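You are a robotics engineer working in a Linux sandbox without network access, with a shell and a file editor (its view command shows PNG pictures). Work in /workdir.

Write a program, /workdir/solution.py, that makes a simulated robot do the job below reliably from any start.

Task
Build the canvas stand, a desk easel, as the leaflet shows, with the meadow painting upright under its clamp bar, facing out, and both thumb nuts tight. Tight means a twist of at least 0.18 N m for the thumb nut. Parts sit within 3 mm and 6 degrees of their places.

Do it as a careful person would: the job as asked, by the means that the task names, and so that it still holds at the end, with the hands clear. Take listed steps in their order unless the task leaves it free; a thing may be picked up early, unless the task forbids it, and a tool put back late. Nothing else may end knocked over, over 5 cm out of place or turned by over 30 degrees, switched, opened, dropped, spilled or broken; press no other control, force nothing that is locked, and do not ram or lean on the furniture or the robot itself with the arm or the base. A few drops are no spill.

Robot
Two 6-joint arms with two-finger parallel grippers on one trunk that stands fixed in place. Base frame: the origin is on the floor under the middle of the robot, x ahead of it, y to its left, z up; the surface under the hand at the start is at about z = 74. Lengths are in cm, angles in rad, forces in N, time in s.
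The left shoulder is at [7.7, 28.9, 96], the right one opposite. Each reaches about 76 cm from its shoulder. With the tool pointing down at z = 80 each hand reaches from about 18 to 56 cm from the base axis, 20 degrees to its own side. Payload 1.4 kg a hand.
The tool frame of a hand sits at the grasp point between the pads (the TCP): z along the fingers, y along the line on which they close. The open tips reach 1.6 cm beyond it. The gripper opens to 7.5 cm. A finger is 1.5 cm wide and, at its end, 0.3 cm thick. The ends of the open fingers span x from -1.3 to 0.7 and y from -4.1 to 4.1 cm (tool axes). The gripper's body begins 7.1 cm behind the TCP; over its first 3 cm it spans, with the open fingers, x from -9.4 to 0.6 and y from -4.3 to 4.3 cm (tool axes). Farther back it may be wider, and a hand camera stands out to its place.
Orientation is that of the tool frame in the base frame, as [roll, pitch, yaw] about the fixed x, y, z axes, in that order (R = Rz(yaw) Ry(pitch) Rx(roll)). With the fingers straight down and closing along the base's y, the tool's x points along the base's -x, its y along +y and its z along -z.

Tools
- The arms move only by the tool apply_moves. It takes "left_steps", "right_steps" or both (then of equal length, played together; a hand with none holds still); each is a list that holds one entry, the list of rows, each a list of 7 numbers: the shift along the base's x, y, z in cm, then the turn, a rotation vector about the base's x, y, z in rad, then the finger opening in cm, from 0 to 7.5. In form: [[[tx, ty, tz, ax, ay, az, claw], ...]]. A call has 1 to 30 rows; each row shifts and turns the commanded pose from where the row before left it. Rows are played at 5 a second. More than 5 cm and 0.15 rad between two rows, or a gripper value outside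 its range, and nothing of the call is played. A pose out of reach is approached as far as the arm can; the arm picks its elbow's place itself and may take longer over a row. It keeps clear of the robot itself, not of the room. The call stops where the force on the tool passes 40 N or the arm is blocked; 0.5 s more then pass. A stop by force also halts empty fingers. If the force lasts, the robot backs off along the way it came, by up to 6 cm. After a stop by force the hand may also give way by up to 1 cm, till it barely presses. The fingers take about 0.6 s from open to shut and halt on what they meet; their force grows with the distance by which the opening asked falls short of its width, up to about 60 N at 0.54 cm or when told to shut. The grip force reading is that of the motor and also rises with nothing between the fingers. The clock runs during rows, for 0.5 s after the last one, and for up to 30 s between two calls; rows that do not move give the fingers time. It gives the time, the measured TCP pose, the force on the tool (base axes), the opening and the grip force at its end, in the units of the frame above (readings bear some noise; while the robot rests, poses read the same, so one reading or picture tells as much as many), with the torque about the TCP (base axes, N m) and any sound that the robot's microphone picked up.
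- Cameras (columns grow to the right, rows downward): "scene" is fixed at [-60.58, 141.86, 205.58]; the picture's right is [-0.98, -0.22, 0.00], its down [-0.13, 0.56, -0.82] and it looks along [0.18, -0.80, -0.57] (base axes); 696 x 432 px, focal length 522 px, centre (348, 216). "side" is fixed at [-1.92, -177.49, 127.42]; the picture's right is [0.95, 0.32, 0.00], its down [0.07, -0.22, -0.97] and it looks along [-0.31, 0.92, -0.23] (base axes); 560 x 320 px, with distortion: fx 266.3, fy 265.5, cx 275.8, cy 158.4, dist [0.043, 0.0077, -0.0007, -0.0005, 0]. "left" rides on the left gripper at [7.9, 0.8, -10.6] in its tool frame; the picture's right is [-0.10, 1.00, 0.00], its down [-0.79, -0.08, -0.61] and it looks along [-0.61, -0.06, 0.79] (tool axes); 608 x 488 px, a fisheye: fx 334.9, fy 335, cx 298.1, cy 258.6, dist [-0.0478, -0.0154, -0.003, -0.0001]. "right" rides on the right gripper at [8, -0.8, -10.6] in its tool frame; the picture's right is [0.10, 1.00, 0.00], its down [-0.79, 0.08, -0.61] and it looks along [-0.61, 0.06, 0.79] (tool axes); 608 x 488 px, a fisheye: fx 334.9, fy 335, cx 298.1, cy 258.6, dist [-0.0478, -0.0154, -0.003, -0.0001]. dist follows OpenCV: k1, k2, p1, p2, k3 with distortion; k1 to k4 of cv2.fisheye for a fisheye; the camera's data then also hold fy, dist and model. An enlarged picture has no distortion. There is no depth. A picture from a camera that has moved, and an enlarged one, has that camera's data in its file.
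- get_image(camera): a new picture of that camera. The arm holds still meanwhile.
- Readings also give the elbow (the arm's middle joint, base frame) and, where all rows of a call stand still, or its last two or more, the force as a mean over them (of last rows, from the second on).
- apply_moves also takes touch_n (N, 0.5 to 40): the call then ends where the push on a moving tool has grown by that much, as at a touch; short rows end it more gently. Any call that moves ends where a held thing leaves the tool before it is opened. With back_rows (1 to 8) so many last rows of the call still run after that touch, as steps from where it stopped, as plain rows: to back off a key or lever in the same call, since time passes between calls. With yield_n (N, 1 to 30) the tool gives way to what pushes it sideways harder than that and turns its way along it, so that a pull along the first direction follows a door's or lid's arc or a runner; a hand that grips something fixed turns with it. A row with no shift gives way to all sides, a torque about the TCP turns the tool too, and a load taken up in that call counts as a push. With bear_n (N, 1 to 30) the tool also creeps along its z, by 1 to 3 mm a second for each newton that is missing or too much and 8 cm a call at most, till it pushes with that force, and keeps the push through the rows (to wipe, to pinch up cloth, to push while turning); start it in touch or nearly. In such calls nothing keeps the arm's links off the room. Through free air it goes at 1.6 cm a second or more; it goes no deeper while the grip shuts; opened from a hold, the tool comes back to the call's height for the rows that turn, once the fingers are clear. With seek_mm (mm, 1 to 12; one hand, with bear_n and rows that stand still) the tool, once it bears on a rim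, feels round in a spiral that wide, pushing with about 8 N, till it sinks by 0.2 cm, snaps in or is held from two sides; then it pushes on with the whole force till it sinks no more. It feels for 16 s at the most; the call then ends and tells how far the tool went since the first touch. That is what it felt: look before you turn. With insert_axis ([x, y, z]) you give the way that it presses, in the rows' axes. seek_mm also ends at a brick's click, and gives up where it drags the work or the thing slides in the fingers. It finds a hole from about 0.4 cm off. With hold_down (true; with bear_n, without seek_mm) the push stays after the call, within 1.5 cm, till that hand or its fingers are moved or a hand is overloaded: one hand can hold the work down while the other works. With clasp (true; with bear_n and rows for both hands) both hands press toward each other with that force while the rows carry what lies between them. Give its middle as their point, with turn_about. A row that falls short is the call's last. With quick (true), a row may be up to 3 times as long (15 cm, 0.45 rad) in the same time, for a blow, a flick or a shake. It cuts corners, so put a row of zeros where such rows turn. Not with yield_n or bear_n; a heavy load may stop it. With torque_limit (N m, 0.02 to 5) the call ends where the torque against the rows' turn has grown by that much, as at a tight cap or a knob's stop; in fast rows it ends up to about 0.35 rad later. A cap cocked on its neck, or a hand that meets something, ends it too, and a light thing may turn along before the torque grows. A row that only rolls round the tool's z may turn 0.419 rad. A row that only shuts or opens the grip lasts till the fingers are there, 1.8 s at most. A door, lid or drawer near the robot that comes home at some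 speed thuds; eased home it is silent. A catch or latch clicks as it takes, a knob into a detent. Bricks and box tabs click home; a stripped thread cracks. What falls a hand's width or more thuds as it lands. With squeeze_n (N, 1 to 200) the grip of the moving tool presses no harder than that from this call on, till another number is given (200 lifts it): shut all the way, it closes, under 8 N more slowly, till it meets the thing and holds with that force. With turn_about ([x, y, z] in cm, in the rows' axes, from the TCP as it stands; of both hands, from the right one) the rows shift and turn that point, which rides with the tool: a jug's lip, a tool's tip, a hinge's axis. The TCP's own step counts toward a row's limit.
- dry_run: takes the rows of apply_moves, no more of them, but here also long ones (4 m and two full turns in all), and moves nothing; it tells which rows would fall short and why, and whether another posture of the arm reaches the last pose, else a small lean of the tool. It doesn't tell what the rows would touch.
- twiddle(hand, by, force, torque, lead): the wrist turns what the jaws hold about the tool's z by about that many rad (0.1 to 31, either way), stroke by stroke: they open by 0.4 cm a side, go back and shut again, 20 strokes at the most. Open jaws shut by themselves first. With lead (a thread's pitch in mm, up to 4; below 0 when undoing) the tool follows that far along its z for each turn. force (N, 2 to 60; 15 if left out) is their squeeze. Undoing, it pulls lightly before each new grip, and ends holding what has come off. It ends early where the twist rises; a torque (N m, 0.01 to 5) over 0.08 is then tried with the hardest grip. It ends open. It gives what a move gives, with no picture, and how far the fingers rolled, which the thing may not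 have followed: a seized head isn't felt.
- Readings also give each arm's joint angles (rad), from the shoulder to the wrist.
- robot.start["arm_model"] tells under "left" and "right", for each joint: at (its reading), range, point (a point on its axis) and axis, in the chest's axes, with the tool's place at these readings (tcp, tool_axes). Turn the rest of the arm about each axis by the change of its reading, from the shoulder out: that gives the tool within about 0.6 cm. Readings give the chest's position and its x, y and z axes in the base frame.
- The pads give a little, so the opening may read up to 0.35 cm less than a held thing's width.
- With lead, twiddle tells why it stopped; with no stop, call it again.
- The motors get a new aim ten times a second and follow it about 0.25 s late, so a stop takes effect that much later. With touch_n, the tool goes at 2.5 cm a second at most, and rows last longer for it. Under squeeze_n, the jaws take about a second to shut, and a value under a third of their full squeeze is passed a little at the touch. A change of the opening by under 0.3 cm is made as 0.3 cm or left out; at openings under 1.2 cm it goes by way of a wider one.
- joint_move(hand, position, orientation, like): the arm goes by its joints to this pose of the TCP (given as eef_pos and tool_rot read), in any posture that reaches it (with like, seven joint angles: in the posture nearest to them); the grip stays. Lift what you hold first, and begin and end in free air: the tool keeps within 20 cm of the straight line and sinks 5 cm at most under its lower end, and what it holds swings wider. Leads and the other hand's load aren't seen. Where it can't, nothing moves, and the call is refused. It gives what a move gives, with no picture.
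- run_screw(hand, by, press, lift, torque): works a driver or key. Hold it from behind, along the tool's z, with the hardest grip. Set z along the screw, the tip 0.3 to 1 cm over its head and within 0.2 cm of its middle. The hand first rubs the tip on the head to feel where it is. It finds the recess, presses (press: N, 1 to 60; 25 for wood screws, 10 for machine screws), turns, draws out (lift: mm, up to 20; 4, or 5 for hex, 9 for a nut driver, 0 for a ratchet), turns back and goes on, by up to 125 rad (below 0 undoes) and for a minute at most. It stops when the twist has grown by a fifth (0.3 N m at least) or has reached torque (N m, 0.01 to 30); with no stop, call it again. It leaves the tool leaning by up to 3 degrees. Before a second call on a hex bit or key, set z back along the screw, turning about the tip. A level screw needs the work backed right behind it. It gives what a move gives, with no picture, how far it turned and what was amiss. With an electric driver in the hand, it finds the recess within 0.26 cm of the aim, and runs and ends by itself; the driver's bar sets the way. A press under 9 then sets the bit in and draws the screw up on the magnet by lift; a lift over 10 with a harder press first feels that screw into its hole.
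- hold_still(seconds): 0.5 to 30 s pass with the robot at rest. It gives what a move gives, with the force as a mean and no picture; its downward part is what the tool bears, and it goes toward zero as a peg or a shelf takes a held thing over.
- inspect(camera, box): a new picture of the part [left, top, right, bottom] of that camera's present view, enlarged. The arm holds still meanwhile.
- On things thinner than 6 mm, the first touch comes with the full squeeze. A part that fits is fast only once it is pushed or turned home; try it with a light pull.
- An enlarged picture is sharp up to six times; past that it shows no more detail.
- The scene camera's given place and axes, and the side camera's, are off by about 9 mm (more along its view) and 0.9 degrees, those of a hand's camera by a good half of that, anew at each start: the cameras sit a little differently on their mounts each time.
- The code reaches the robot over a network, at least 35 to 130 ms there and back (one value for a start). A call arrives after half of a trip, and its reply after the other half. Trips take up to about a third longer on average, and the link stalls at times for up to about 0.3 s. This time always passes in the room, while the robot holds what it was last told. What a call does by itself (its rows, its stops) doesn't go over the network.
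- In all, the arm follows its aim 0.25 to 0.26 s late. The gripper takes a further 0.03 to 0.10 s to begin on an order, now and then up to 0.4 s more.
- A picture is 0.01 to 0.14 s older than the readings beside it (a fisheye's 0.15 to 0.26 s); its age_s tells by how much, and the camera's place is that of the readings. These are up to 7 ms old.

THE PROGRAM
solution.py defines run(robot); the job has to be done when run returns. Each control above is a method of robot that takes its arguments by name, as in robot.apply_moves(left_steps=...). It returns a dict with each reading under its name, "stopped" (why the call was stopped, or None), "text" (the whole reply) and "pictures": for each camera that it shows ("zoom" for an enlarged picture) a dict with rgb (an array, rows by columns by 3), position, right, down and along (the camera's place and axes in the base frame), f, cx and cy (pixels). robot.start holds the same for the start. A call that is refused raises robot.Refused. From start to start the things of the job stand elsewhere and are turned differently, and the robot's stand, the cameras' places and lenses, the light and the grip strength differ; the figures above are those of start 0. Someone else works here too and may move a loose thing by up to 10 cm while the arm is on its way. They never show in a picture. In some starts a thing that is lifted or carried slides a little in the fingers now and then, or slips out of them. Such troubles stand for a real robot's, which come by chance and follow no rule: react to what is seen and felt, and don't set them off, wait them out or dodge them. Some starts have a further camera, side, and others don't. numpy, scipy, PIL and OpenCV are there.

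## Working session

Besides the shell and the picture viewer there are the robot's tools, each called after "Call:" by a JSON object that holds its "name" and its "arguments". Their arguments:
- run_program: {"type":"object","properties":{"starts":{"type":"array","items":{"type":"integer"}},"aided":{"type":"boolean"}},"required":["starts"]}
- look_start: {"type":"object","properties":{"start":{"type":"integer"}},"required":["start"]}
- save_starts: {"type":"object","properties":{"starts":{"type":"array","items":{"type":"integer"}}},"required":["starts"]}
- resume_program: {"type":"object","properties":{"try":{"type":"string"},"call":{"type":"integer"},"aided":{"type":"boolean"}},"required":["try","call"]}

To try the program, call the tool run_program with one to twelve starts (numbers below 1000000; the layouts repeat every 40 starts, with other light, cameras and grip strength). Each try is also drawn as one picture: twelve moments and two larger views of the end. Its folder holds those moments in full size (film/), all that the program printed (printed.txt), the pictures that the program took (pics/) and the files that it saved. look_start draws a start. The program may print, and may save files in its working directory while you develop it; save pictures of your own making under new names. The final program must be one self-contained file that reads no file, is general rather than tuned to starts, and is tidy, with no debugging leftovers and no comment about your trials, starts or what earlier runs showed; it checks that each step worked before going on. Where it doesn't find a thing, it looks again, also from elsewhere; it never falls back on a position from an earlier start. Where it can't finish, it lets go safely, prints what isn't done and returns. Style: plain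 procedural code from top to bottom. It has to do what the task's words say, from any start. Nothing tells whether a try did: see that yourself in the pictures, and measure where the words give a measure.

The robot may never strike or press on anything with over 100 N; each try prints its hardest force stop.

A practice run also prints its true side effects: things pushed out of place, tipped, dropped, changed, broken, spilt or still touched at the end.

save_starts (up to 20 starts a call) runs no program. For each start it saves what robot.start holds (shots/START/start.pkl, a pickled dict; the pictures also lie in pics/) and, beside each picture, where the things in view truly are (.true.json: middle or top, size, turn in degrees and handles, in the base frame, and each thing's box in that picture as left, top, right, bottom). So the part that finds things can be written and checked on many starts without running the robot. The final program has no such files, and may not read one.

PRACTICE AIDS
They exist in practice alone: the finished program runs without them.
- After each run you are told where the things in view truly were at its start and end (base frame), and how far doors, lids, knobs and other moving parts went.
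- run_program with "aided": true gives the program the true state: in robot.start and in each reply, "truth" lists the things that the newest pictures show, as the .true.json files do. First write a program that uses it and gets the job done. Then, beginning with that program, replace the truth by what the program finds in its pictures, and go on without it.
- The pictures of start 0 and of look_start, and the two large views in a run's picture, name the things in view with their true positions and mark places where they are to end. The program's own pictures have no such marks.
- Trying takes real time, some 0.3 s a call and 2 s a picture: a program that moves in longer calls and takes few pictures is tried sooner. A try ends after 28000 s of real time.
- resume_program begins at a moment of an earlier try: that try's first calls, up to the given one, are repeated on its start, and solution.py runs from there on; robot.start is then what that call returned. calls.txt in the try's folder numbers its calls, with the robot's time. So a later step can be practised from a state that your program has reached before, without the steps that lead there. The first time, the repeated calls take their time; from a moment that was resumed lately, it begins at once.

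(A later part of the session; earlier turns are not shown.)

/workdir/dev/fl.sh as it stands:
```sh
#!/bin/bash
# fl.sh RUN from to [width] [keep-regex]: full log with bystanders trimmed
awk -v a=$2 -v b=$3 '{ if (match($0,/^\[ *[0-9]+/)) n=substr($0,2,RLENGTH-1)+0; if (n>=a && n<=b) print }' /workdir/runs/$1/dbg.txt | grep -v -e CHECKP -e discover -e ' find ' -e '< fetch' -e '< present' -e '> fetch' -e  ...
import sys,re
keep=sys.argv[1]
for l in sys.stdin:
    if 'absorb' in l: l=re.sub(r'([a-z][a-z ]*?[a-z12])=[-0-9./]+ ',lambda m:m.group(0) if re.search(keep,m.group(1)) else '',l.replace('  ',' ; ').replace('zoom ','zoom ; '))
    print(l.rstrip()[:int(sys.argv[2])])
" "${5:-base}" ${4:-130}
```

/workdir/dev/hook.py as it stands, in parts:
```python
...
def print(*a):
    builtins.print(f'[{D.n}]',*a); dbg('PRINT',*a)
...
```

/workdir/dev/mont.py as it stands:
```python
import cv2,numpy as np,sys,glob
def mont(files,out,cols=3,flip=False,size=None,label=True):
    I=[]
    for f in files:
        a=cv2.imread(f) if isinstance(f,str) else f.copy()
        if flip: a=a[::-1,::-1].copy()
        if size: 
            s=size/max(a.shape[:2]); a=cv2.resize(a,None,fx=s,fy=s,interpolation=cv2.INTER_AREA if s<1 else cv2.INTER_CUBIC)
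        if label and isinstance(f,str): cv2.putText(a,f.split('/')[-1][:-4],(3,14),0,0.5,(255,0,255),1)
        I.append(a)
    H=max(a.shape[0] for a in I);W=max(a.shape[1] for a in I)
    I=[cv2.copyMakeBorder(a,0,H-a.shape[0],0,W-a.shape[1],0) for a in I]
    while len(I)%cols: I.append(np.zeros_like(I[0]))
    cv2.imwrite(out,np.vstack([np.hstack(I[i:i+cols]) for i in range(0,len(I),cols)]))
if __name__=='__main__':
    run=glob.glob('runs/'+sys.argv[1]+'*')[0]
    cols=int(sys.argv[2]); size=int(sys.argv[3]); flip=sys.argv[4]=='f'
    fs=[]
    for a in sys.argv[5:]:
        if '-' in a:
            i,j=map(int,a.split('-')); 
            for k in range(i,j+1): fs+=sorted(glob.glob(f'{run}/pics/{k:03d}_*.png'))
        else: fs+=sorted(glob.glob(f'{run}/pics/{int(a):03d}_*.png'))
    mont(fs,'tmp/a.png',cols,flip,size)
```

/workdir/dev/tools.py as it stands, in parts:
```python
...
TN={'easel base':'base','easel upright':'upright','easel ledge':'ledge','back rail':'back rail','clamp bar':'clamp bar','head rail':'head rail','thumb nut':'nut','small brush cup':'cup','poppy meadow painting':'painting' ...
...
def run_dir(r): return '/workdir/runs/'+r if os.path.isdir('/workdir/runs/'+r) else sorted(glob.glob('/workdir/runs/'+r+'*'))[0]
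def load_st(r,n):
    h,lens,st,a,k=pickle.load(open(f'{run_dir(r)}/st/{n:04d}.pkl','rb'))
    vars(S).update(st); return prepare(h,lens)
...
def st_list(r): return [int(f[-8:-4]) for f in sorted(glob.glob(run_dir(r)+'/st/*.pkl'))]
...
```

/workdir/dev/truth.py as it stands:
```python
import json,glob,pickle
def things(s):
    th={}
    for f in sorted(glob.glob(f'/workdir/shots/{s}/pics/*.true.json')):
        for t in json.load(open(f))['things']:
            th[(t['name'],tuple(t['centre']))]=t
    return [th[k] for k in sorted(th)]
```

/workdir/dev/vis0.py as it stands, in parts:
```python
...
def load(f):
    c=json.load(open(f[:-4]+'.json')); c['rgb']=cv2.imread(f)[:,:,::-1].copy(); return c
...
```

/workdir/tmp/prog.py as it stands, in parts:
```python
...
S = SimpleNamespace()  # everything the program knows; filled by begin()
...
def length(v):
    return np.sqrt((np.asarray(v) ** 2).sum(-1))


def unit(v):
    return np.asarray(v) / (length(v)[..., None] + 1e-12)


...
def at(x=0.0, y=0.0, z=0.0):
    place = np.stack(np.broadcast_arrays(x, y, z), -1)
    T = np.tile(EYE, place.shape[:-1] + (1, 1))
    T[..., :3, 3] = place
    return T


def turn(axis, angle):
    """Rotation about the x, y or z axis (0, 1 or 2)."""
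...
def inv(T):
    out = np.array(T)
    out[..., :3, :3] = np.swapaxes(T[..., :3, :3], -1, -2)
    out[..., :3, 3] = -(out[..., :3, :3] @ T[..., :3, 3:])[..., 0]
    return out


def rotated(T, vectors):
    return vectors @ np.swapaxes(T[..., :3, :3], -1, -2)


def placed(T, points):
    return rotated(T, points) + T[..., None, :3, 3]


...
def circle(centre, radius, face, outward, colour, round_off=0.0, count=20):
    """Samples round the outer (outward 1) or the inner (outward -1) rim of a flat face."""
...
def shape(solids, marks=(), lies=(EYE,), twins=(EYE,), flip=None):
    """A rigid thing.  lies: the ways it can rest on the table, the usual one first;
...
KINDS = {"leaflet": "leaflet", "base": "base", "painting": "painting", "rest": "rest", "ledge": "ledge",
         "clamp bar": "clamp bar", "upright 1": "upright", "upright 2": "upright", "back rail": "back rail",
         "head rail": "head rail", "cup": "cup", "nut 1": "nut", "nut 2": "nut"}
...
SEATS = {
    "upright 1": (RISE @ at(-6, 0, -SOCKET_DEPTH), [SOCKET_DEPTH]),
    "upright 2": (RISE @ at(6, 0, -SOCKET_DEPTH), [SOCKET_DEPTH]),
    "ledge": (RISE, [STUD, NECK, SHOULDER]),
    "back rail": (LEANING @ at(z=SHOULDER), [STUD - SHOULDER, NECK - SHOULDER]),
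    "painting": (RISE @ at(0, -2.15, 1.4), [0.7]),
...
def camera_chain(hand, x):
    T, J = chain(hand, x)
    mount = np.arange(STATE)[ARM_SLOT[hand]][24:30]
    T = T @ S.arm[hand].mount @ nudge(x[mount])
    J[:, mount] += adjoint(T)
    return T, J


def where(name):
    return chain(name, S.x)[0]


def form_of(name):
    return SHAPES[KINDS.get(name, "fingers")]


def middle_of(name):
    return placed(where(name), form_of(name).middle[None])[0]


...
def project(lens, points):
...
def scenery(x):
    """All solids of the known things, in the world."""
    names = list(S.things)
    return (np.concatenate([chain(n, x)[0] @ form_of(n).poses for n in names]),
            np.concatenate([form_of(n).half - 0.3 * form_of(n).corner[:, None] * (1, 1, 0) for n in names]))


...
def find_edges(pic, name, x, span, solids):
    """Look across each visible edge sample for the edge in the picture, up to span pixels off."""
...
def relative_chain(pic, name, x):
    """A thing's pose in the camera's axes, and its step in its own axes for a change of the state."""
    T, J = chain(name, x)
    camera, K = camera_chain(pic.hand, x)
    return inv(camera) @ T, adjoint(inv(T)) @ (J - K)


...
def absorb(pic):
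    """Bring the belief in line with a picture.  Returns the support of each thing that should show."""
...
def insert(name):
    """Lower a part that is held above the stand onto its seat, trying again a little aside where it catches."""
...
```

```bash
cd /workdir; cat > tmp/t1.py <<'E'
import sys,pickle; sys.path.insert(0,'/workdir/dev')
from tools import *
# t1.py RUN name from to : true offset of a part from its seat at each picture
r,nm,a,b=sys.argv[1],sys.argv[2],int(sys.argv[3]),int(sys.argv[4])
log=pickle.load(open(run_dir(r)+'/log.pkl','rb')); B=None
for n,name,kw,rep in log:
    tr=rep.get('truth') or []
    for t in tr:
        if TN.get(t['name'])=='base' and 'centre' in t: B=at(*t['centre'][:2],74)@turn(2,np.radians(t['yaw'])); bt=t
    if a<=n<=b and name in('get_image','inspect'):
        c=[t for t in tr if TN.get(t['name'])==KINDS[nm] and 'centre' in t]
        if c:
            seat=B@SEATS[nm][0]; m=placed(seat,form_of(nm).middle[None])[0]
            t=min(c,key=lambda t:length(np.array(t['centre'])-m))
            print(n,kw.get('camera'),rotated(inv(seat),np.array(t['centre'])-m).round(2),t['size'],t['yaw'],'base',bt['centre'],bt['yaw'])
E
python3 tmp/t1.py 032_start17 painting 553 720 | cut -c1-130; python3 tmp/t1.py 032_start2 cup 840 900 | cut -c1-130
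```

```text
553 right [-0.21 -2.36  3.8 ] [18.0, 1.6, 13.0] 87.0 base [48.0, 25.8, 77.2] 88.0
555 right [-0.58  0.04  1.68] [18.0, 1.6, 13.0] 86.0 base [48.0, 25.8, 77.2] 88.0
556 left [-0.58  0.04  1.68] [18.0, 1.6, 13.0] 86.0 base [48.0, 25.8, 77.2] 88.0
559 right [-0.58  0.04  1.68] [18.0, 1.6, 13.0] 86.0 base [48.0, 25.8, 77.2] 88.0
560 left [-0.58  0.04  1.68] [18.0, 1.6, 13.0] 86.0 base [48.0, 25.8, 77.2] 88.0
569 right [-0.27 -0.07  0.04] [18.0, 1.6, 13.0] 87.0 base [48.0, 25.8, 77.2] 88.0
570 left [-0.27 -0.07  0.04] [18.0, 1.6, 13.0] 87.0 base [48.0, 25.8, 77.2] 88.0
573 right [-0.27 -0.07  0.04] [18.0, 1.6, 13.0] 87.0 base [48.0, 25.8, 77.2] 88.0
575 right [ 0.03 -0.26  1.73] [18.0, 1.6, 13.0] 87.0 base [48.0, 25.8, 77.2] 88.0
576 left [ 0.03 -0.26  1.73] [18.0, 1.6, 13.0] 87.0 base [48.0, 25.8, 77.2] 88.0
577 right [ 0.03 -0.26  1.73] [18.0, 1.6, 13.0] 87.0 base [48.0, 25.8, 77.2] 88.0
578 right [ 0.03 -0.26  1.73] [18.0, 1.6, 13.0] 87.0 base [48.0, 25.8, 77.2] 88.0
581 right [ 0.03 -0.27  1.83] [18.0, 1.6, 13.0] 87.0 base [48.0, 25.8, 77.2] 88.0
582 left [ 0.03 -0.27  1.83] [18.0, 1.6, 13.0] 87.0 base [48.0, 25.8, 77.2] 88.0
583 right [ 0.03 -0.27  1.83] [18.0, 1.6, 13.0] 87.0 base [48.0, 25.8, 77.2] 88.0
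584 right [ 0.03 -0.27  1.83] [18.0, 1.6, 13.0] 87.0 base [48.0, 25.8, 77.2] 88.0
592 right [-0.27  0.01  0.15] [18.0, 1.6, 13.0] 86.0 base [48.0, 25.8, 77.2] 88.0
593 left [-0.27  0.01  0.15] [18.0, 1.6, 13.0] 86.0 base [48.0, 25.8, 77.2] 88.0
596 left [-0.28  0.24 -0.01] [18.0, 1.6, 13.0] 86.0 base [48.0, 25.8, 77.2] 88.0
599 left [-0.28  0.24 -0.01] [18.0, 1.6, 13.0] 86.0 base [48.0, 25.8, 77.2] 88.0
602 left [-0.28  0.24 -0.01] [18.0, 1.6, 13.0] 86.0 base [48.0, 25.8, 77.2] 88.0
605 left [-0.28  0.24 -0.01] [18.0, 1.6, 13.0] 86.0 base [48.0, 25.8, 77.2] 88.0
608 right [-0.28  0.24 -0.01] [18.0, 1.6, 13.0] 86.0 base [48.0, 25.8, 77.2] 88.0
611 right [-0.28  0.24 -0.01] [18.0, 1.6, 13.0] 86.0 base [48.0, 25.8, 77.2] 88.0
620 right [-0.28  0.24 -0.01] [18.0, 1.6, 13.0] 86.0 base [48.0, 25.8, 77.2] 88.0
623 right [-0.28  0.24 -0.01] [18.0, 1.6, 13.0] 86.0 base [48.0, 25.8, 77.2] 88.0
626 right [-0.28  0.24 -0.01] [18.0, 1.6, 13.0] 86.0 base [48.0, 25.8, 77.2] 88.0
630 right [-0.28  0.24 -0.01] [18.0, 1.6, 13.0] 86.0 base [48.0, 25.8, 77.2] 88.0
636 right [-0.28  0.24 -0.01] [18.0, 1.6, 13.0] 86.0 base [48.0, 25.8, 77.2] 88.0
638 right [-0.28  0.24 -0.01] [18.0, 1.6, 13.0] 86.0 base [48.0, 25.8, 77.2] 88.0
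641 left [-0.28  0.24 -0.01] [18.0, 1.6, 13.0] 86.0 base [48.0, 25.8, 77.2] 88.0
644 left [-0.28  0.24 -0.01] [18.0, 1.6, 13.0] 86.0 base [48.0, 25.8, 77.2] 88.0
649 left [-0.28  0.24 -0.01] [18.0, 1.6, 13.0] 86.0 base [48.0, 25.8, 77.2] 88.0
652 left [-0.28  0.24 -0.01] [18.0, 1.6, 13.0] 86.0 base [48.0, 25.8, 77.2] 88.0
655 right [-0.28  0.24 -0.01] [18.0, 1.6, 13.0] 86.0 base [48.0, 25.8, 77.2] 88.0
657 right [-0.28  0.24 -0.01] [18.0, 1.6, 13.0] 86.0 base [48.0, 25.8, 77.2] 88.0
658 left [-0.28  0.24 -0.01] [18.0, 1.6, 13.0] 86.0 base [48.0, 25.8, 77.2] 88.0
661 right [-0.28  0.24 -0.01] [18.0, 1.6, 13.0] 86.0 base [48.0, 25.8, 77.2] 88.0
662 left [-0.28  0.24 -0.01] [18.0, 1.6, 13.0] 86.0 base [48.0, 25.8, 77.2] 88.0
665 right [-0.28  0.24 -0.01] [18.0, 1.6, 13.0] 86.0 base [48.0, 25.8, 77.2] 88.0
666 left [-0.28  0.24 -0.01] [18.0, 1.6, 13.0] 86.0 base [48.0, 25.8, 77.2] 88.0
669 right [-0.28  0.24 -0.01] [18.0, 1.6, 13.0] 86.0 base [48.0, 25.8, 77.2] 88.0
670 left [-0.28  0.24 -0.01] [18.0, 1.6, 13.0] 86.0 base [48.0, 25.8, 77.2] 88.0
685 right [-0.37  0.14 -0.03] [18.0, 1.6, 13.0] 87.0 base [48.0, 25.8, 77.2] 88.0
686 left [-0.37  0.14 -0.03] [18.0, 1.6, 13.0] 87.0 base [48.0, 25.8, 77.2] 88.0
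692 right [-0.37  0.03  0.05] [18.0, 1.6, 13.0] 87.0 base [48.0, 25.8, 77.2] 88.0
693 left [-0.37  0.03  0.05] [18.0, 1.6, 13.0] 87.0 base [48.0, 25.8, 77.2] 88.0
698 right [-0.47  0.02  0.05] [18.0, 1.6, 13.0] 87.0 base [48.0, 25.8, 77.2] 88.0
699 left [-0.47  0.02  0.05] [18.0, 1.6, 13.0] 87.0 base [48.0, 25.8, 77.2] 88.0
705 right [-0.47 -0.08  0.03] [18.0, 1.6, 13.0] 87.0 base [48.0, 25.8, 77.2] 88.0
706 left [-0.47 -0.08  0.03] [18.0, 1.6, 13.0] 87.0 base [48.0, 25.8, 77.2] 88.0
709 left [-0.47  0.14 -0.03] [18.0, 1.6, 13.0] 87.0 base [48.0, 25.8, 77.2] 88.0
712 right [-0.47  0.14 -0.03] [18.0, 1.6, 13.0] 87.0 base [48.0, 25.8, 77.2] 88.0
715 right [-0.47  0.14 -0.03] [18.0, 1.6, 13.0] 87.0 base [48.0, 25.8, 77.2] 88.0
719 right [-0.47  0.14 -0.03] [18.0, 1.6, 13.0] 87.0 base [48.0, 25.8, 77.2] 88.0
841 right [-0.68  0.74  1.55] [3.7, 3.7, 4.2] 20.0 base [43.6, -12.6, 77.2] 96.0
842 left [-0.68  0.74  1.65] [3.7, 3.7, 4.2] 20.0 base [43.6, -12.6, 77.2] 96.0
843 right [-0.68  0.74  1.65] [3.7, 3.7, 4.2] 20.0 base [43.6, -12.6, 77.2] 96.0
846 right [-0.68  0.74  1.65] [3.7, 3.7, 4.2] 20.0 base [43.6, -12.6, 77.2] 96.0
847 left [-0.68  0.74  1.65] [3.7, 3.7, 4.2] 20.0 base [43.6, -12.6, 77.2] 96.0
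848 right [-0.68  0.74  1.65] [3.7, 3.7, 4.2] 20.0 base [43.6, -12.6, 77.2] 96.0
856 right [-0.83  0.25  0.75] [3.7, 3.7, 4.2] 20.0 base [43.6, -12.6, 77.2] 96.0
857 left [-0.83  0.25  0.75] [3.7, 3.7, 4.2] 20.0 base [43.6, -12.6, 77.2] 96.0
859 right [-0.83  0.25  0.75] [3.7, 3.7, 4.2] 20.0 base [43.6, -12.6, 77.2] 96.0
861 right [-0.64  0.13  1.45] [3.7, 3.7, 4.2] 20.0 base [43.6, -12.6, 77.2] 96.0
862 left [-0.64  0.13  1.45] [3.7, 3.7, 4.2] 20.0 base [43.6, -12.6, 77.2] 96.0
863 right [-0.74  0.14  1.45] [3.7, 3.7, 4.2] 20.0 base [43.6, -12.6, 77.2] 96.0
866 right [-0.74  0.14  1.55] [3.7, 3.7, 4.2] 20.0 base [43.6, -12.6, 77.2] 96.0
867 left [-0.74  0.14  1.55] [3.7, 3.7, 4.2] 20.0 base [43.6, -12.6, 77.2] 96.0
868 right [-0.74  0.14  1.55] [3.7, 3.7, 4.2] 20.0 base [43.6, -12.6, 77.2] 96.0
871 right [-0.74  0.14  1.55] [3.7, 3.7, 4.2] 20.0 base [43.6, -12.6, 77.2] 96.0
872 left [-0.74  0.14  1.55] [3.7, 3.7, 4.2] 20.0 base [43.6, -12.6, 77.2] 96.0
873 right [-0.74  0.14  1.55] [3.7, 3.7, 4.2] 20.0 base [43.6, -12.6, 77.2] 96.0
876 right [-0.74  0.14  1.55] [3.7, 3.7, 4.2] 20.0 base [43.6, -12.6, 77.2] 96.0
877 left [-0.74  0.14  1.55] [3.7, 3.7, 4.2] 20.0 base [43.6, -12.6, 77.2] 96.0
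878 right [-0.74  0.14  1.55] [3.7, 3.7, 4.2] 20.0 base [43.6, -12.6, 77.2] 96.0
886 right [-0.97 -0.13  0.85] [3.7, 3.7, 4.2] 20.0 base [43.6, -12.6, 77.2] 96.0
887 left [-0.97 -0.13  0.85] [3.7, 3.7, 4.2] 20.0 base [43.6, -12.6, 77.2] 96.0
890 left [-0.16 -0.02  0.45] [3.7, 3.7, 4.2] 22.0 base [43.6, -12.6, 77.2] 96.0
893 left [-0.16 -0.02  0.45] [3.7, 3.7, 4.2] 22.0 base [43.6, -12.6, 77.2] 96.0
896 right [-0.16 -0.02  0.45] [3.7, 3.7, 4.2] 22.0 base [43.6, -12.6, 77.2] 96.0
```

```bash
cd /workdir; cat dev/crop.py; python3 dev/crop.py 032_start2 "cup" 841 897
```

```text
# crop.py RUN NAME from to [cols] : enlarged crops round a thing (before absorb), no overlay
import sys; sys.path.insert(0,'/workdir/dev')
from tools import *
r,name,a,b=sys.argv[1],sys.argv[2],int(sys.argv[3]),int(sys.argv[4]); ims=[]
for n in st_list(r):
    if not a<=n<=b: continue
    h,lens,st,_,_=pickle.load(open(f'{run_dir(r)}/st/{n:04d}.pkl','rb')); vars(S).update(st)
    if name not in S.things: continue
    p=placed(inv(camera_chain(h,S.x)[0]),middle_of(name)[None])[0]; u=project(lens,p); w=max(20,lens['f']*2.3*form_of(name).reach/length(p))
    if p[2]<0 or not(0<u[0]<lens['rgb'].shape[1] and 0<u[1]<lens['rgb'].shape[0]): continue
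    im=cv2.warpAffine(lens['rgb'][:,:,::-1],np.array([[-110/w,0,110+u[0]*110/w],[0,-110/w,110+u[1]*110/w]]),(220,220),flags=cv2.INTER_CUBIC)
    im=(255*(im/255)**0.75).astype(np.uint8)
    cv2.putText(im,f'{n} {h[0]} up={where(name)[2,2]:.1f}',(2,14),0,0.5,(255,0,255),1); ims.append(im)
mont(ims,'/workdir/tmp/b.png',int(sys.argv[5]) if len(sys.argv)>5 else 7)
```

View /workdir/tmp/b.png

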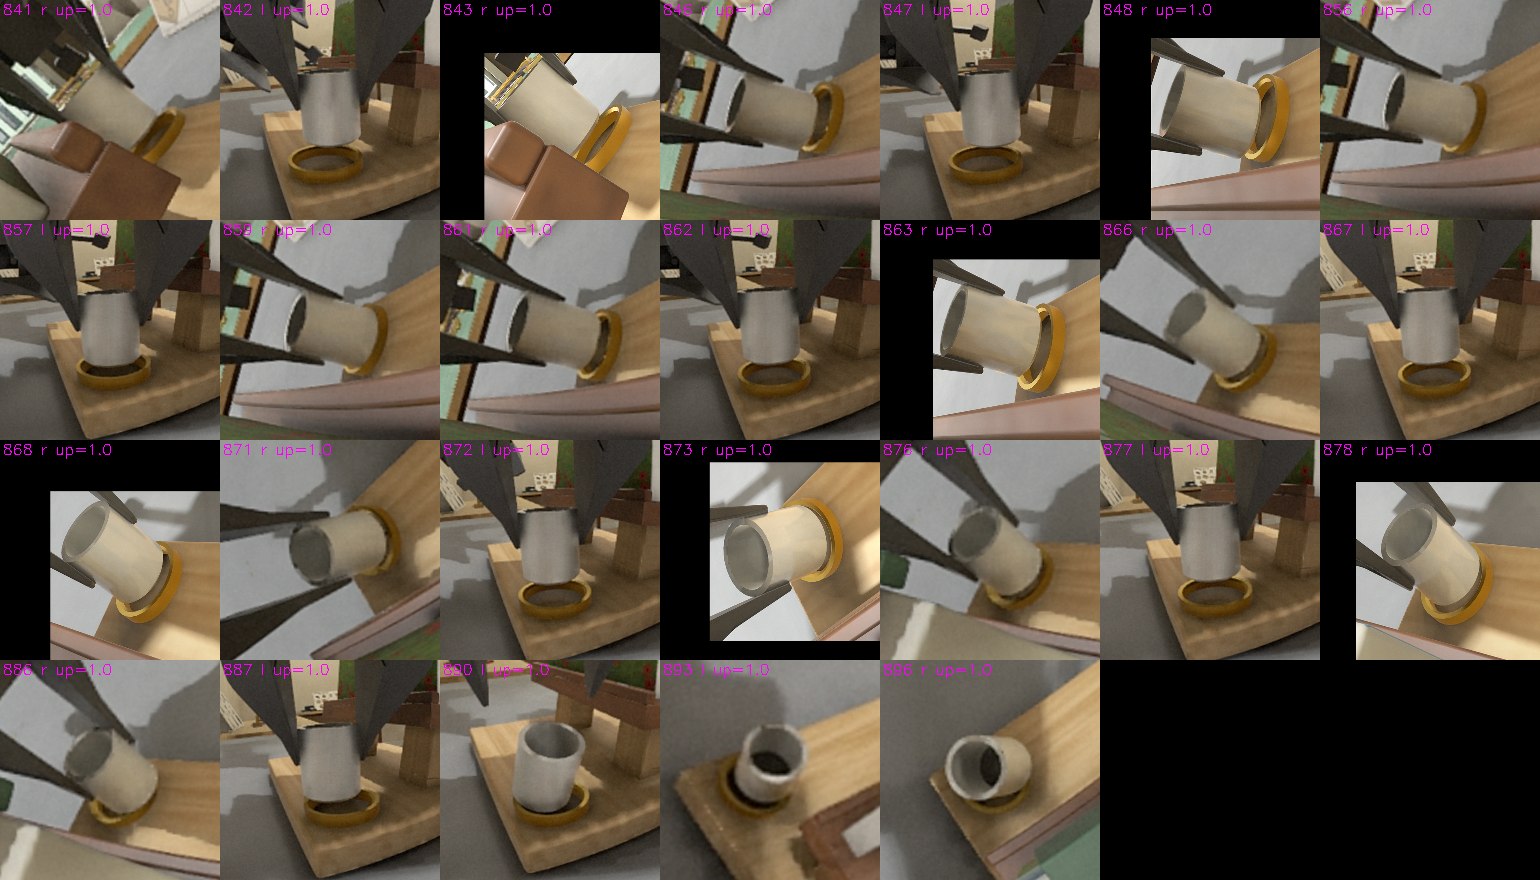

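```bash
cd /workdir; cat > dev/cropov.py <<'E'
# cropov.py RUN NAME from to [cols] [redo]: enlarged overlays round a thing, after absorb (re-run with present code)
import sys; sys.path.insert(0,'/workdir/dev')
from tools import *
r,name,a,b=sys.argv[1],sys.argv[2],int(sys.argv[3]),int(sys.argv[4]); ims=[]; W=150
for n in st_list(r):
    if not a<=n<=b: continue
    pic=load_st(r,n); lens,h=pic.lens,pic.hand
    if name not in S.things: continue
    sh=absorb(pic)
    p=placed(inv(camera_chain(h,S.x)[0]),middle_of(name)[None])[0]; u=project(lens,p); w=max(20,lens['f']*1.7*form_of(name).reach/length(p))
    if p[2]<0 or not(0<u[0]<lens['rgb'].shape[1] and 0<u[1]<lens['rgb'].shape[0]): continue
    A=np.array([[-W/w,0,W+u[0]*W/w],[0,-W/w,W+u[1]*W/w]])
    im=cv2.warpAffine(lens['rgb'][:,:,::-1],A,(2*W,2*W),flags=cv2.INTER_CUBIC); im=(255*(im/255)**0.75).astype(np.uint8)
    for m in S.things:
        e=find_edges(pic,m,S.x,2,scenery(S.x))
        if e is None: continue
        q=project(lens,placed(relative_chain(pic,m,S.x)[0],e.points))@A[:,:2].T+A[:,2]
        good=(np.abs(e.offset)<1.3)*e.weight*np.clip(e.agree/0.15,0,1)/np.where(e.rim,1,.4)
        for pp,g,rr in zip(q,good,e.rim): cv2.circle(im,(int(pp[0]*16),int(pp[1]*16)),24,((255,0,255) if rr else (255,255,0)) if g>.5 else (0,0,255),-1,cv2.LINE_AA,4)
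    cv2.putText(im,f'{n} {h[0]} {sh.get(name,0):.2f}',(2,14),0,0.5,(0,255,0),1); ims.append(im)
mont(ims,'/workdir/tmp/b.png',int(sys.argv[5]) if len(sys.argv)>5 else 5)
E
python3 dev/cropov.py 032_start2 cup 826 868; bash dev/fl.sh 032_start2 774 848 150 'cup' | grep -v glide | tail -50
```

```text
[ 804 1615.8]    line_up [0.06 0.07 1.  ]
[ 805 1617.0]    sink 0.6 lag 0.12 push 0.9 [0.03 0.03 0.72] [0.0, 0.5, 1.1]
[ 806 1618.2]    sink 0.2 lag 0.06 push 1.2 [ 0.11 -0.12  0.26] [-3.7, 2.5, 1.4]
[ 807 1619.5]    sink -0.2 lag 0.38 push 3.4 [ 0.01 -0.03  0.18] [-1.6, 1.5, 3.6]
[ 808 1620.5]    sink -0.25 lag 0.4 push 5.2 [ 0.02 -0.01  0.15] [1.1, 0.7, 5.4]
[ 810 1621.5] absorb right ; cup=0.45/0.02 1.3s
[ 811 1621.5] absorb left ; cup=0.38/0.00 1.4s
[ 811 1621.5]    after sink [-0.11 -0.13  0.37]
[ 811 1621.5] > post_watcher cup 0.45
[ 812 1625.5]   claw right 7.50 -> 7.47 0.0
[ 813 1627.1] < post_watcher cup 0.45  3.4s
[ 814 1627.1] absorb right ; cup=0.59/0.16 1.3s
[ 816 1629.9] absorb right ; cup=0.64/0.12 1.3s
[ 817 1629.9] absorb left ; cup=0.05/0.09 0.8s
[ 818 1629.9] absorb right zoom ; cup=0.25/0.00 0.2s
[ 818 1629.9] > post_watcher cup 0.45
[ 819 1634.0]   claw right 7.50 -> 7.47 0.1
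[ 820 1637.4] < post_watcher cup 0.45  4.0s
[ 821 1637.4] absorb right ; cup=0.27/0.10 1.4s
[ 822 1637.4] absorb left ; cup=0.06/0.01 0.9s
[ 823 1637.4] absorb right zoom ; cup=0.20/0.00 0.3s
[ 823 1637.4] > post_watcher cup 0.45
[ 824 1641.7]   claw right 7.50 -> 7.47 0.2
[ 825 1644.9] < post_watcher cup 0.45  3.2s
[ 826 1644.9] absorb right ; cup=0.81/0.16 0.9s
[ 827 1644.9] absorb left ; cup=0.13/0.01 0.9s
[ 828 1644.9] absorb right zoom ; cup=0.27/0.00 0.2s
[ 828 1644.9]    line_up [0.29 0.15 0.92]
[ 829 1648.7]    line_up [ 0.19 -0.2   1.04]
[ 830 1649.7]    line_up [0.06 0.09 0.69]
[ 831 1650.9]    sink 0.29 lag 0.34 push 0.8 [ 0.06 -0.09  0.63] [-0.6, 0.3, 0.8]
[ 832 1652.1]    sink -0.11 lag 0.24 push 1.8 [-0.02 -0.02  0.13] [-2.7, 2.2, 1.8]
[ 833 1653.1]    sink -0.25 lag 0.45 push 1.7 [-0.21 -0.03  0.2 ] [-3.6, 1.1, 1.7]
[ 835 1654.2] absorb right ; cup=0.69/0.26 1.7s
[ 836 1654.2] absorb left ; cup=0.11/0.02 0.9s
[ 836 1654.2]    after sink [-0.46 -0.23  0.47]
[ 836 1654.2] > post_watcher cup 0.45
[ 837 1657.9]   claw right 7.50 -> 7.47 0.1
[ 838 1660.8] < post_watcher cup 0.45  3.7s
[ 839 1660.8] absorb right ; cup=0.34/0.15 1.6s
[ 841 1663.9] absorb right ; cup=0.46/0.19 2.5s
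[ 842 1663.9] absorb left ; cup=0.01/0.08 0.7s
[ 843 1663.9] absorb right zoom ; cup=0.36/0.00 0.1s
[ 843 1663.9] > post_watcher cup 0.45
[ 844 1668.8]   claw right 7.50 -> 7.47 0.0
[ 845 1671.6] < post_watcher cup 0.45  3.3s
[ 846 1671.6] absorb right ; cup=0.46/0.22 0.4s
[ 847 1671.6] absorb left ; cup=0.07/0.04 0.7s
[ 848 1671.6] absorb right zoom ; cup=0.29/0.00 0.2s
[ 848 1671.6]    line_up [-0.02  0.42  1.31]
```

View /workdir/tmp/b.png

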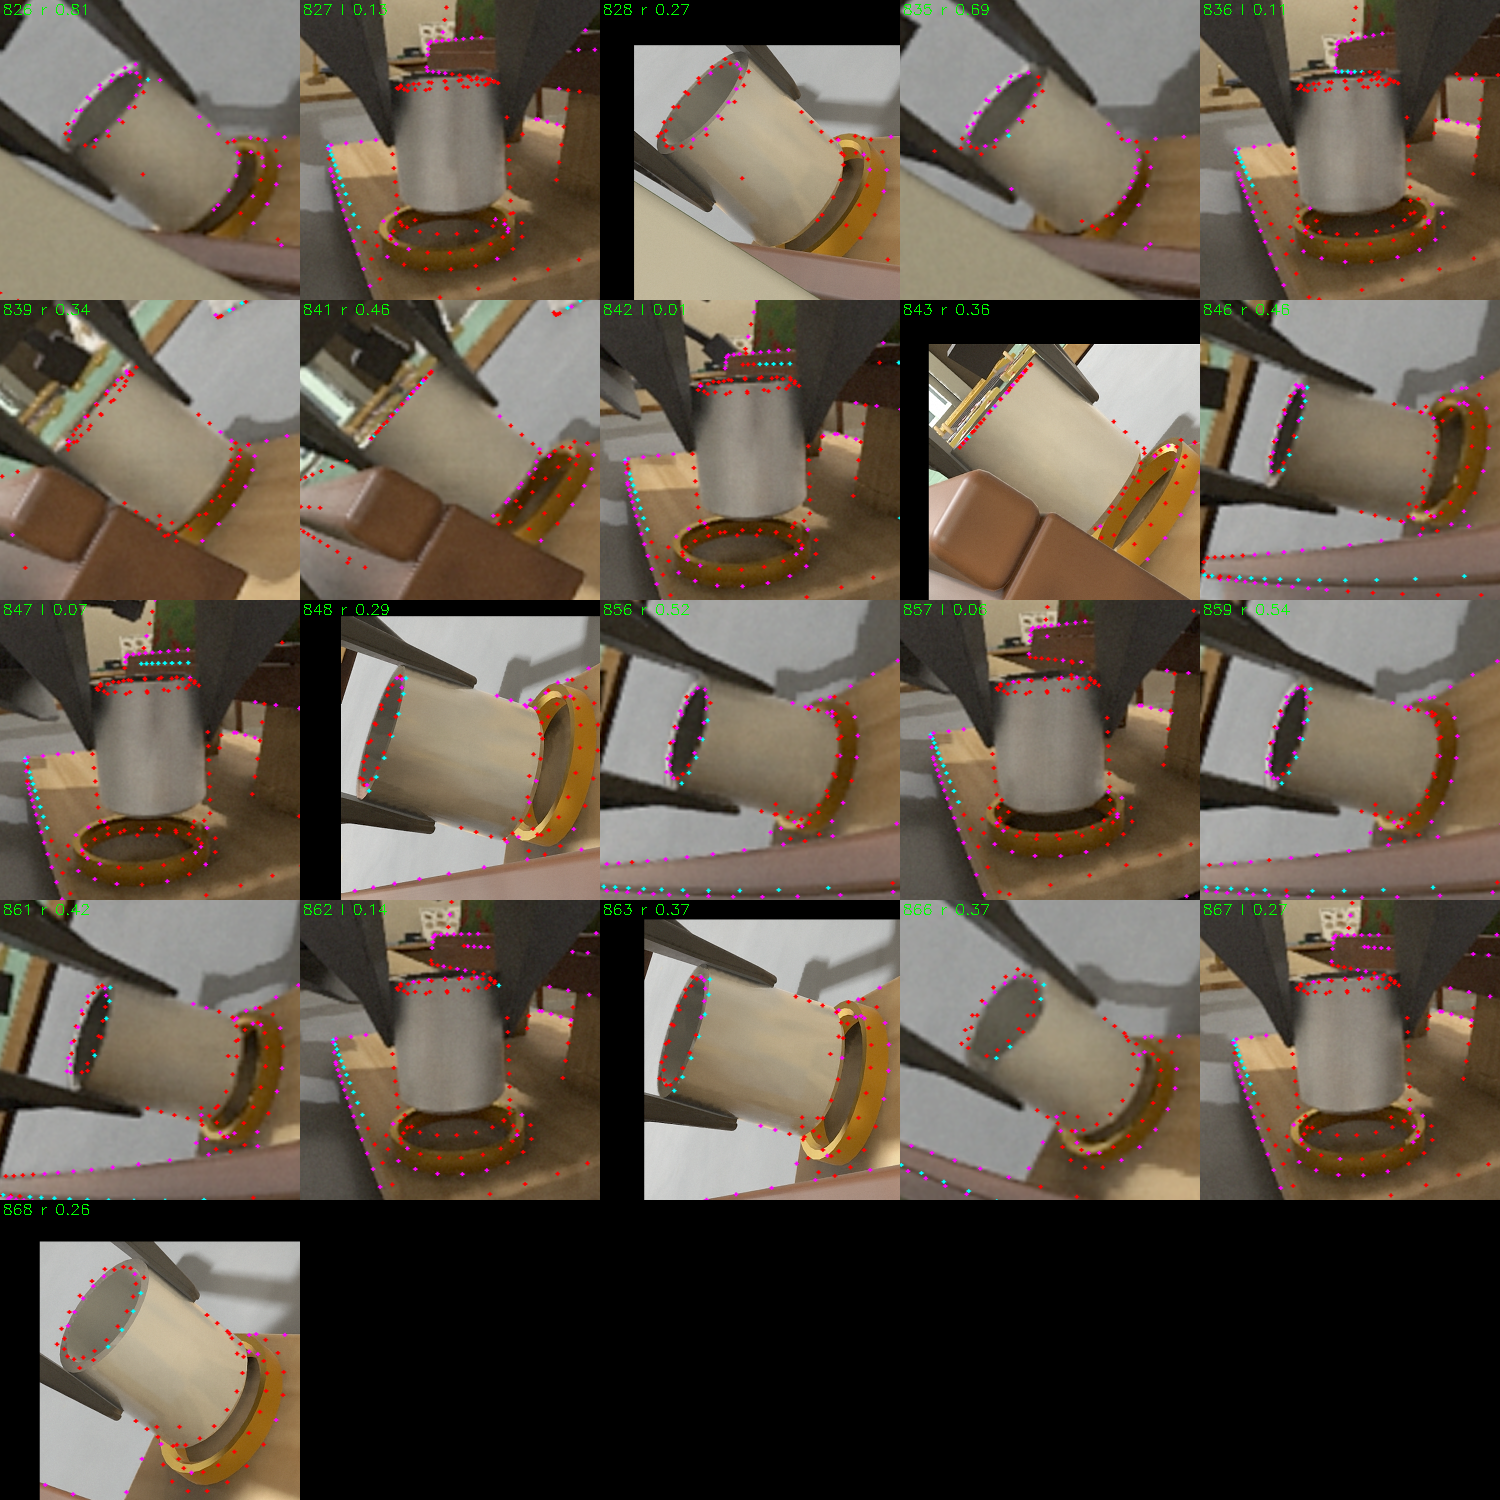

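```bash
cd /workdir; bash dev/fl.sh 032_start17 645 710 170 'clamp|painting' | grep -v -e claw -e post_w | tail -60; python3 tmp/t1.py 032_start17 "clamp bar" 660 780 | cut -c1-60 | awk 'NR%2==0' | head -24
```

```text
[ 645 1174.4]   glide left calls 1 err [-0.03  0.08 -0.1 ] [ 0.07  0.05 -0.08] F [-2.1, 1.6, -1.0]
[ 648 1179.2]   glide right calls 1 err [ 0.07 -0.06  0.53] [ 0.66  0.23 -0.26] F [2.0, 1.0, 0.4]
[ 649 1179.2] absorb left ; clamp bar=0.74/0.40 2.4s
[ 649 1179.2] < hand_over clamp bar  41.9s
[ 652 1190.8] absorb left ; clamp bar=0.81/0.04 0.9s
[ 655 1199.2] absorb right ; painting=0.64/0.34 clamp bar=0.55/0.18 0.3s
[ 656 1201.1]   glide left calls 1 err [-0.13  0.19 -0.25] [-0.68 -0.82 -0.04] F [-0.7, -0.5, 0.6]
[ 657 1201.1] absorb right ; painting=0.76/0.23 clamp bar=0.41/0.07 1.1s
[ 658 1201.1] absorb left ; clamp bar=0.72/0.01 0.6s
[ 661 1207.1] absorb right ; painting=0.78/0.22 clamp bar=0.44/0.14 1.4s
[ 662 1207.1] absorb left ; clamp bar=0.77/0.02 0.5s
[ 665 1211.3] absorb right ; painting=0.66/0.27 clamp bar=0.35/0.20 1.0s
[ 666 1211.3] absorb left ; clamp bar=0.79/0.02 0.5s
[ 669 1216.8] absorb right ; painting=0.92/0.24 clamp bar=0.33/0.17 0.9s
[ 670 1216.8] absorb left ; clamp bar=0.80/0.01 0.5s
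[ 670 1216.8]    line_up [0.15 0.19 6.04 0.15 0.11 5.92]
[ 671 1219.4]    line_up [-0.01  0.    5.8  -0.01 -0.05  5.71]
[ 672 1220.4]    line_up [-0.03  0.05  5.71 -0.03  0.04  5.62]
[ 673 1221.5]    sink 5.27 lag 0.1 push 0.2 [ 0.   -0.15  5.38  0.   -0.12  5.37] [1.7, 1.0, 0.5]
[ 674 1222.7]    sink 4.87 lag 0.12 push -0.3 [-0.12 -0.09  5.   -0.12 -0.09  4.99] [1.2, 2.5, -0.1]
[ 675 1223.9]    sink 4.47 lag 0.17 push 0.5 [-0.05 -0.03  4.63 -0.05 -0.04  4.65] [-3.6, -1.5, -0.3]
[ 676 1225.1]    sink 4.07 lag 0.21 push 0.4 [-0.01 -0.06  4.27 -0.01 -0.07  4.29] [-0.1, 0.7, 0.3]
[ 677 1226.2]    sink 3.05 lag 0.18 push 0.1 [-0.02 -0.02  3.22 -0.02 -0.02  3.23] [1.6, 0.7, 0.4]
[ 678 1227.4]    sink 2.65 lag 0.17 push 0.9 [ 0.02 -0.05  2.81  0.02 -0.05  2.83] [-0.3, 0.0, 0.8]
[ 679 1228.5]    sink 2.25 lag 0.21 push 0.1 [ 0.03 -0.08  2.45  0.03 -0.1   2.47] [0.0, -0.1, 0.0]
[ 680 1229.7]    sink 1.85 lag 0.19 push 0.2 [-0.   -0.08  2.03 -0.   -0.13  2.06] [-0.2, 0.7, 0.1]
[ 681 1231.1]    sink 0.35 lag 0.24 push 0.3 [ 0.04 -0.09  0.58  0.04 -0.14  0.6 ] [-0.4, 0.2, 0.2]
[ 682 1232.3]    sink -0.05 lag 0.44 push 2.1 [-0.05 -0.17  0.43 -0.05 -0.19  0.35] [0.2, -0.6, 2.1]
[ 683 1233.4]    sink -0.45 lag 0.66 push 6.2 [-0.14 -0.45  0.32 -0.14 -0.42  0.11] [0.9, 1.3, 6.5]
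[ 685 1234.4] absorb right ; painting=0.43/0.13 clamp bar=0.64/0.31 0.8s
[ 686 1234.4] absorb left ; clamp bar=0.78/0.10 1.5s
[ 686 1234.4]    after sink [-0.08 -0.11  0.35 -0.08 -0.22  0.11]
[ 687 1237.2]   glide left calls 1 err [ 0.08  0.05 -0.04] [ 0.14  0.51 -0.18] F [1.7, 1.2, 0.0]
[ 688 1238.3]    sink -0.03 lag 0.3 push 2.5 [-0.2  -0.18  0.35 -0.2  -0.15  0.18] [1.7, 3.0, 2.6]
[ 689 1239.5]    sink -0.43 lag 0.56 push 4.3 [-0.26 -0.23  0.25 -0.27 -0.19  0.01] [0.0, 2.0, 4.0]
[ 690 1240.5]    sink -0.5 lag 0.6 push 4.5 [-0.29 -0.23  0.23 -0.29 -0.18 -0.03] [-0.9, 2.0, 4.1]
[ 692 1241.4] absorb right ; painting=0.38/0.08 clamp bar=0.69/0.08 0.7s
[ 693 1241.4] absorb left ; clamp bar=0.77/0.07 0.8s
[ 693 1241.4]    after sink [-0.34 -0.18  0.36 -0.35 -0.15  0.08]
[ 694 1244.4]   glide left calls 1 err [-0.03 -0.06 -0.05] [ 0.05  0.61 -0.26] F [-0.9, 0.0, -0.7]
[ 695 1245.6]    sink -0.02 lag 0.34 push 3.2 [-0.08 -0.12  0.35 -0.08 -0.11  0.28] [-2.1, 0.9, 2.3]
[ 696 1246.7]    sink -0.42 lag 0.62 push 5.1 [-0.13 -0.21  0.26 -0.14 -0.19  0.13] [-1.2, 1.7, 4.4]
[ 698 1247.7] absorb right ; painting=0.29/0.07 clamp bar=0.68/0.11 0.6s
[ 699 1247.7] absorb left ; clamp bar=0.76/0.08 0.7s
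[ 699 1247.7]    after sink [-0.26 -0.16  0.34 -0.26 -0.14  0.13]
[ 700 1250.3]   glide left calls 1 err [ 0.04 -0.03  0.02] [-0.13  0.06  0.08] F [-0.1, 0.1, 1.6]
[ 701 1251.5]    sink 0.05 lag 0.25 push 1.7 [-0.03 -0.06  0.34 -0.03 -0.04  0.27] [2.3, 2.2, 3.8]
[ 702 1252.7]    sink -0.35 lag 0.49 push 3.4 [-0.15 -0.18  0.19 -0.15 -0.17  0.09] [0.6, 1.6, 5.2]
[ 703 1253.6]    sink -0.5 lag 0.58 push 5.5 [-0.16 -0.25  0.15 -0.16 -0.22  0.  ] [-0.5, 2.6, 7.1]
[ 705 1254.6] absorb right ; painting=0.34/0.08 clamp bar=0.71/0.13 2.8s
[ 706 1254.6] absorb left ; clamp bar=0.78/0.06 2.7s
[ 706 1254.6]    after sink [-0.14 -0.28  0.32 -0.14 -0.21  0.03]
[ 706 1254.6] > let_go clamp bar base
[ 708 1260.0]   glide left calls 1 err [ 0.1  -0.04 -0.17] [-0.09 -0.21 -0.28] F [2.2, 0.9, 0.4]
[ 709 1260.0] absorb left ; painting=0.27/0.11 clamp bar=0.72/0.23 0.8s
[ 709 1260.0] < let_go clamp bar base  6.6s
[ 709 1260.0] < mount clamp bar  259.6s
[ 709 1260.0] > mount head rail
[ 709 1260.0] > take right head rail
662 left [0.18 0.33 6.08] [15.6, 5.1, 2.0] 88.0 base [48.0, 
666 left [0.18 0.33 6.08] [15.6, 5.1, 2.0] 88.0 base [48.0, 
670 left [0.18 0.33 6.08] [15.6, 5.1, 2.0] 88.0 base [48.0, 
686 left [-0.06 -0.23  0.44] [15.6, 5.1, 2.0] 89.0 base [48.
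693 left [-0.36 -0.24  0.44] [15.6, 5.1, 2.0] 89.0 base [48.
699 left [-0.25 -0.35  0.52] [15.6, 5.1, 2.0] 89.0 base [48.
706 left [-0.15 -0.43  0.4 ] [15.6, 5.1, 2.0] 90.0 base [48.
712 right [-0.16  0.    0.29] [15.6, 5.1, 2.0] 88.0 base [48
719 right [-0.16  0.    0.29] [15.6, 5.1, 2.0] 88.0 base [48
725 left [-0.16  0.    0.29] [15.6, 5.1, 2.0] 88.0 base [48.
735 left [-0.16  0.    0.29] [15.6, 5.1, 2.0] 88.0 base [48.
741 right [-0.16  0.    0.29] [15.6, 5.1, 2.0] 88.0 base [48
744 left [-0.16  0.    0.29] [15.6, 5.1, 2.0] 88.0 base [48.
746 right [-0.16  0.    0.29] [15.6, 5.1, 2.0] 88.0 base [48
750 left [-0.16  0.    0.29] [15.6, 5.1, 2.0] 88.0 base [48.
752 right [-0.16  0.    0.29] [15.6, 5.1, 2.0] 88.0 base [48
756 left [-0.16  0.    0.29] [15.6, 5.1, 2.0] 88.0 base [48.
758 right [-0.16  0.    0.29] [15.6, 5.1, 2.0] 88.0 base [48
771 left [-0.16  0.    0.29] [15.6, 5.1, 2.0] 88.0 base [48.
773 right [-0.16  0.    0.29] [15.6, 5.1, 2.0] 88.0 base [48
```

```bash
cd /workdir; python3 dev/cropov.py 032_start17 "clamp bar" 684 712 4
```

```text
(no output)
```

View /workdir/tmp/b.png

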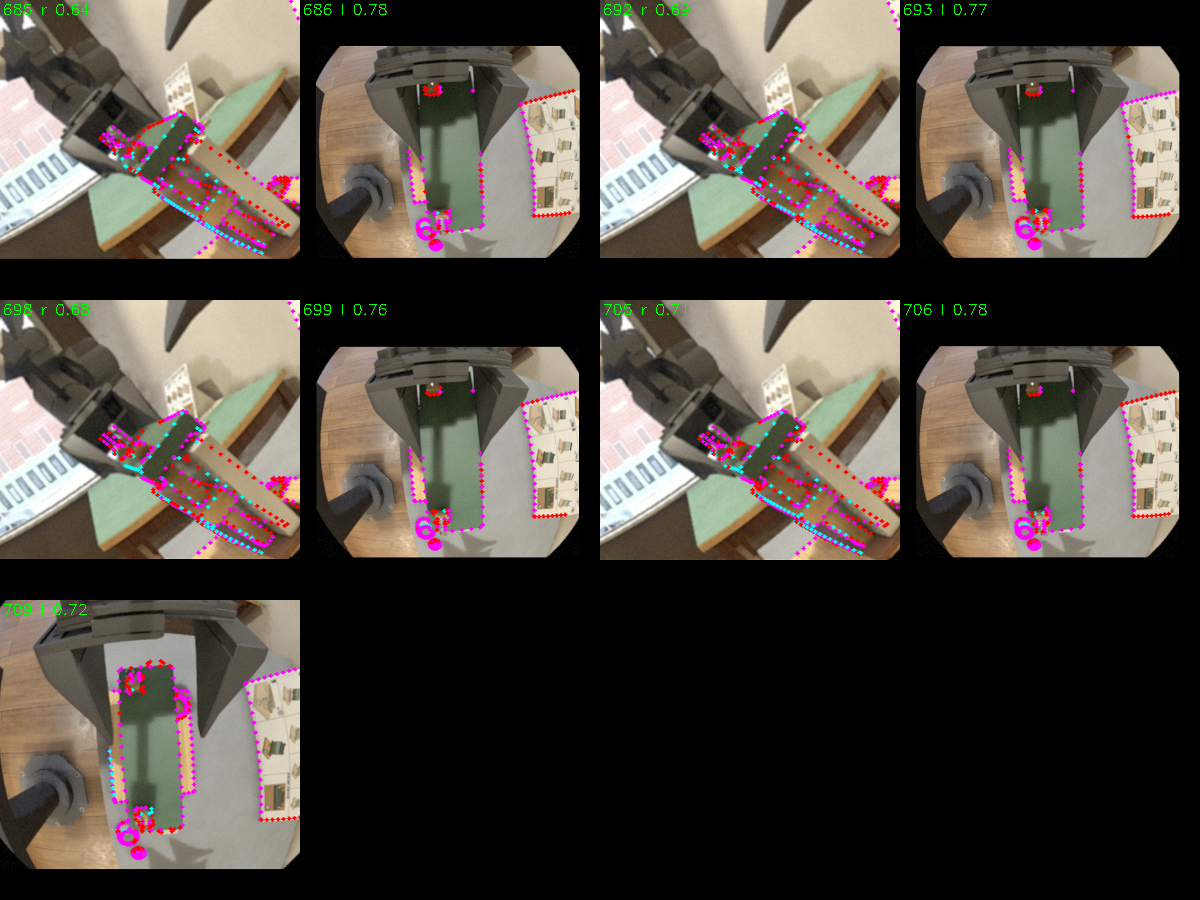

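```bash
cd /workdir; cat > tmp/z1.py <<'E'
# z1.py RUN name halfwidth_cm calls... : big crops round a thing with light overlay
import sys; sys.path.insert(0,'/workdir/dev')
from tools import *
r,name,R=sys.argv[1],sys.argv[2],float(sys.argv[3]); ims=[]; W=260
for n in map(int,sys.argv[4:]):
    pic=load_st(r,n); lens,h=pic.lens,pic.hand; sh=absorb(pic)
    cam=camera_chain(h,S.x)[0]; c=middle_of(name); p=placed(inv(cam),c[None])[0]; u=project(lens,p); w=lens['f']*R/length(p)
    up=unit(project(lens,placed(inv(cam),(c+Z)[None])[0])-u); M=np.array([[-up[1],up[0]],[-up[0],-up[1]]])*W/w
    A=np.hstack([M,(W-M@u)[:,None]])
    im=cv2.warpAffine(lens['rgb'][:,:,::-1],A,(2*W,2*W),flags=cv2.INTER_CUBIC); im=(255*(im/255)**0.7).astype(np.uint8)
    for m in S.things:
        e=find_edges(pic,m,S.x,2,scenery(S.x))
        if e is None: continue
        q=project(lens,placed(relative_chain(pic,m,S.x)[0],e.points))@A[:,:2].T+A[:,2]
        good=(np.abs(e.offset)<1.3)*e.weight*np.clip(e.agree/0.15,0,1)/np.where(e.rim,1,.4)
        for pp,g,rr in zip(q,good,e.rim): cv2.circle(im,(int(pp[0]*16),int(pp[1]*16)),16,((255,0,255) if rr else (255,255,0)) if g>.5 else (0,0,255),-1,cv2.LINE_AA,4)
    cv2.putText(im,f'{n} {h[0]} {sh.get(name,0):.2f}',(2,14),0,0.5,(0,255,0),1); ims.append(im)
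mont(ims,'/workdir/tmp/b.png',3)
E
python3 tmp/z1.py 032_start17 painting 13 592 599 602 605 669 705; ls runs/032_start17/ov | sed -n '/07[4-9]/p' | tr '\n' ' '
```

```text
0076.jpg 0741.jpg 0743.jpg 0744.jpg 0745.jpg 0746.jpg 0749.jpg 0750.jpg 0751.jpg 0752.jpg 0755.jpg 0756.jpg 0757.jpg 0758.jpg 0770.jpg 0771.jpg 0772.jpg 0773.jpg 0776.jpg 0781.jpg 0784.jpg 0788.jpg 0790.jpg 0793.jpg 0795.jpg 0796.jpg 0797.jpg 
```

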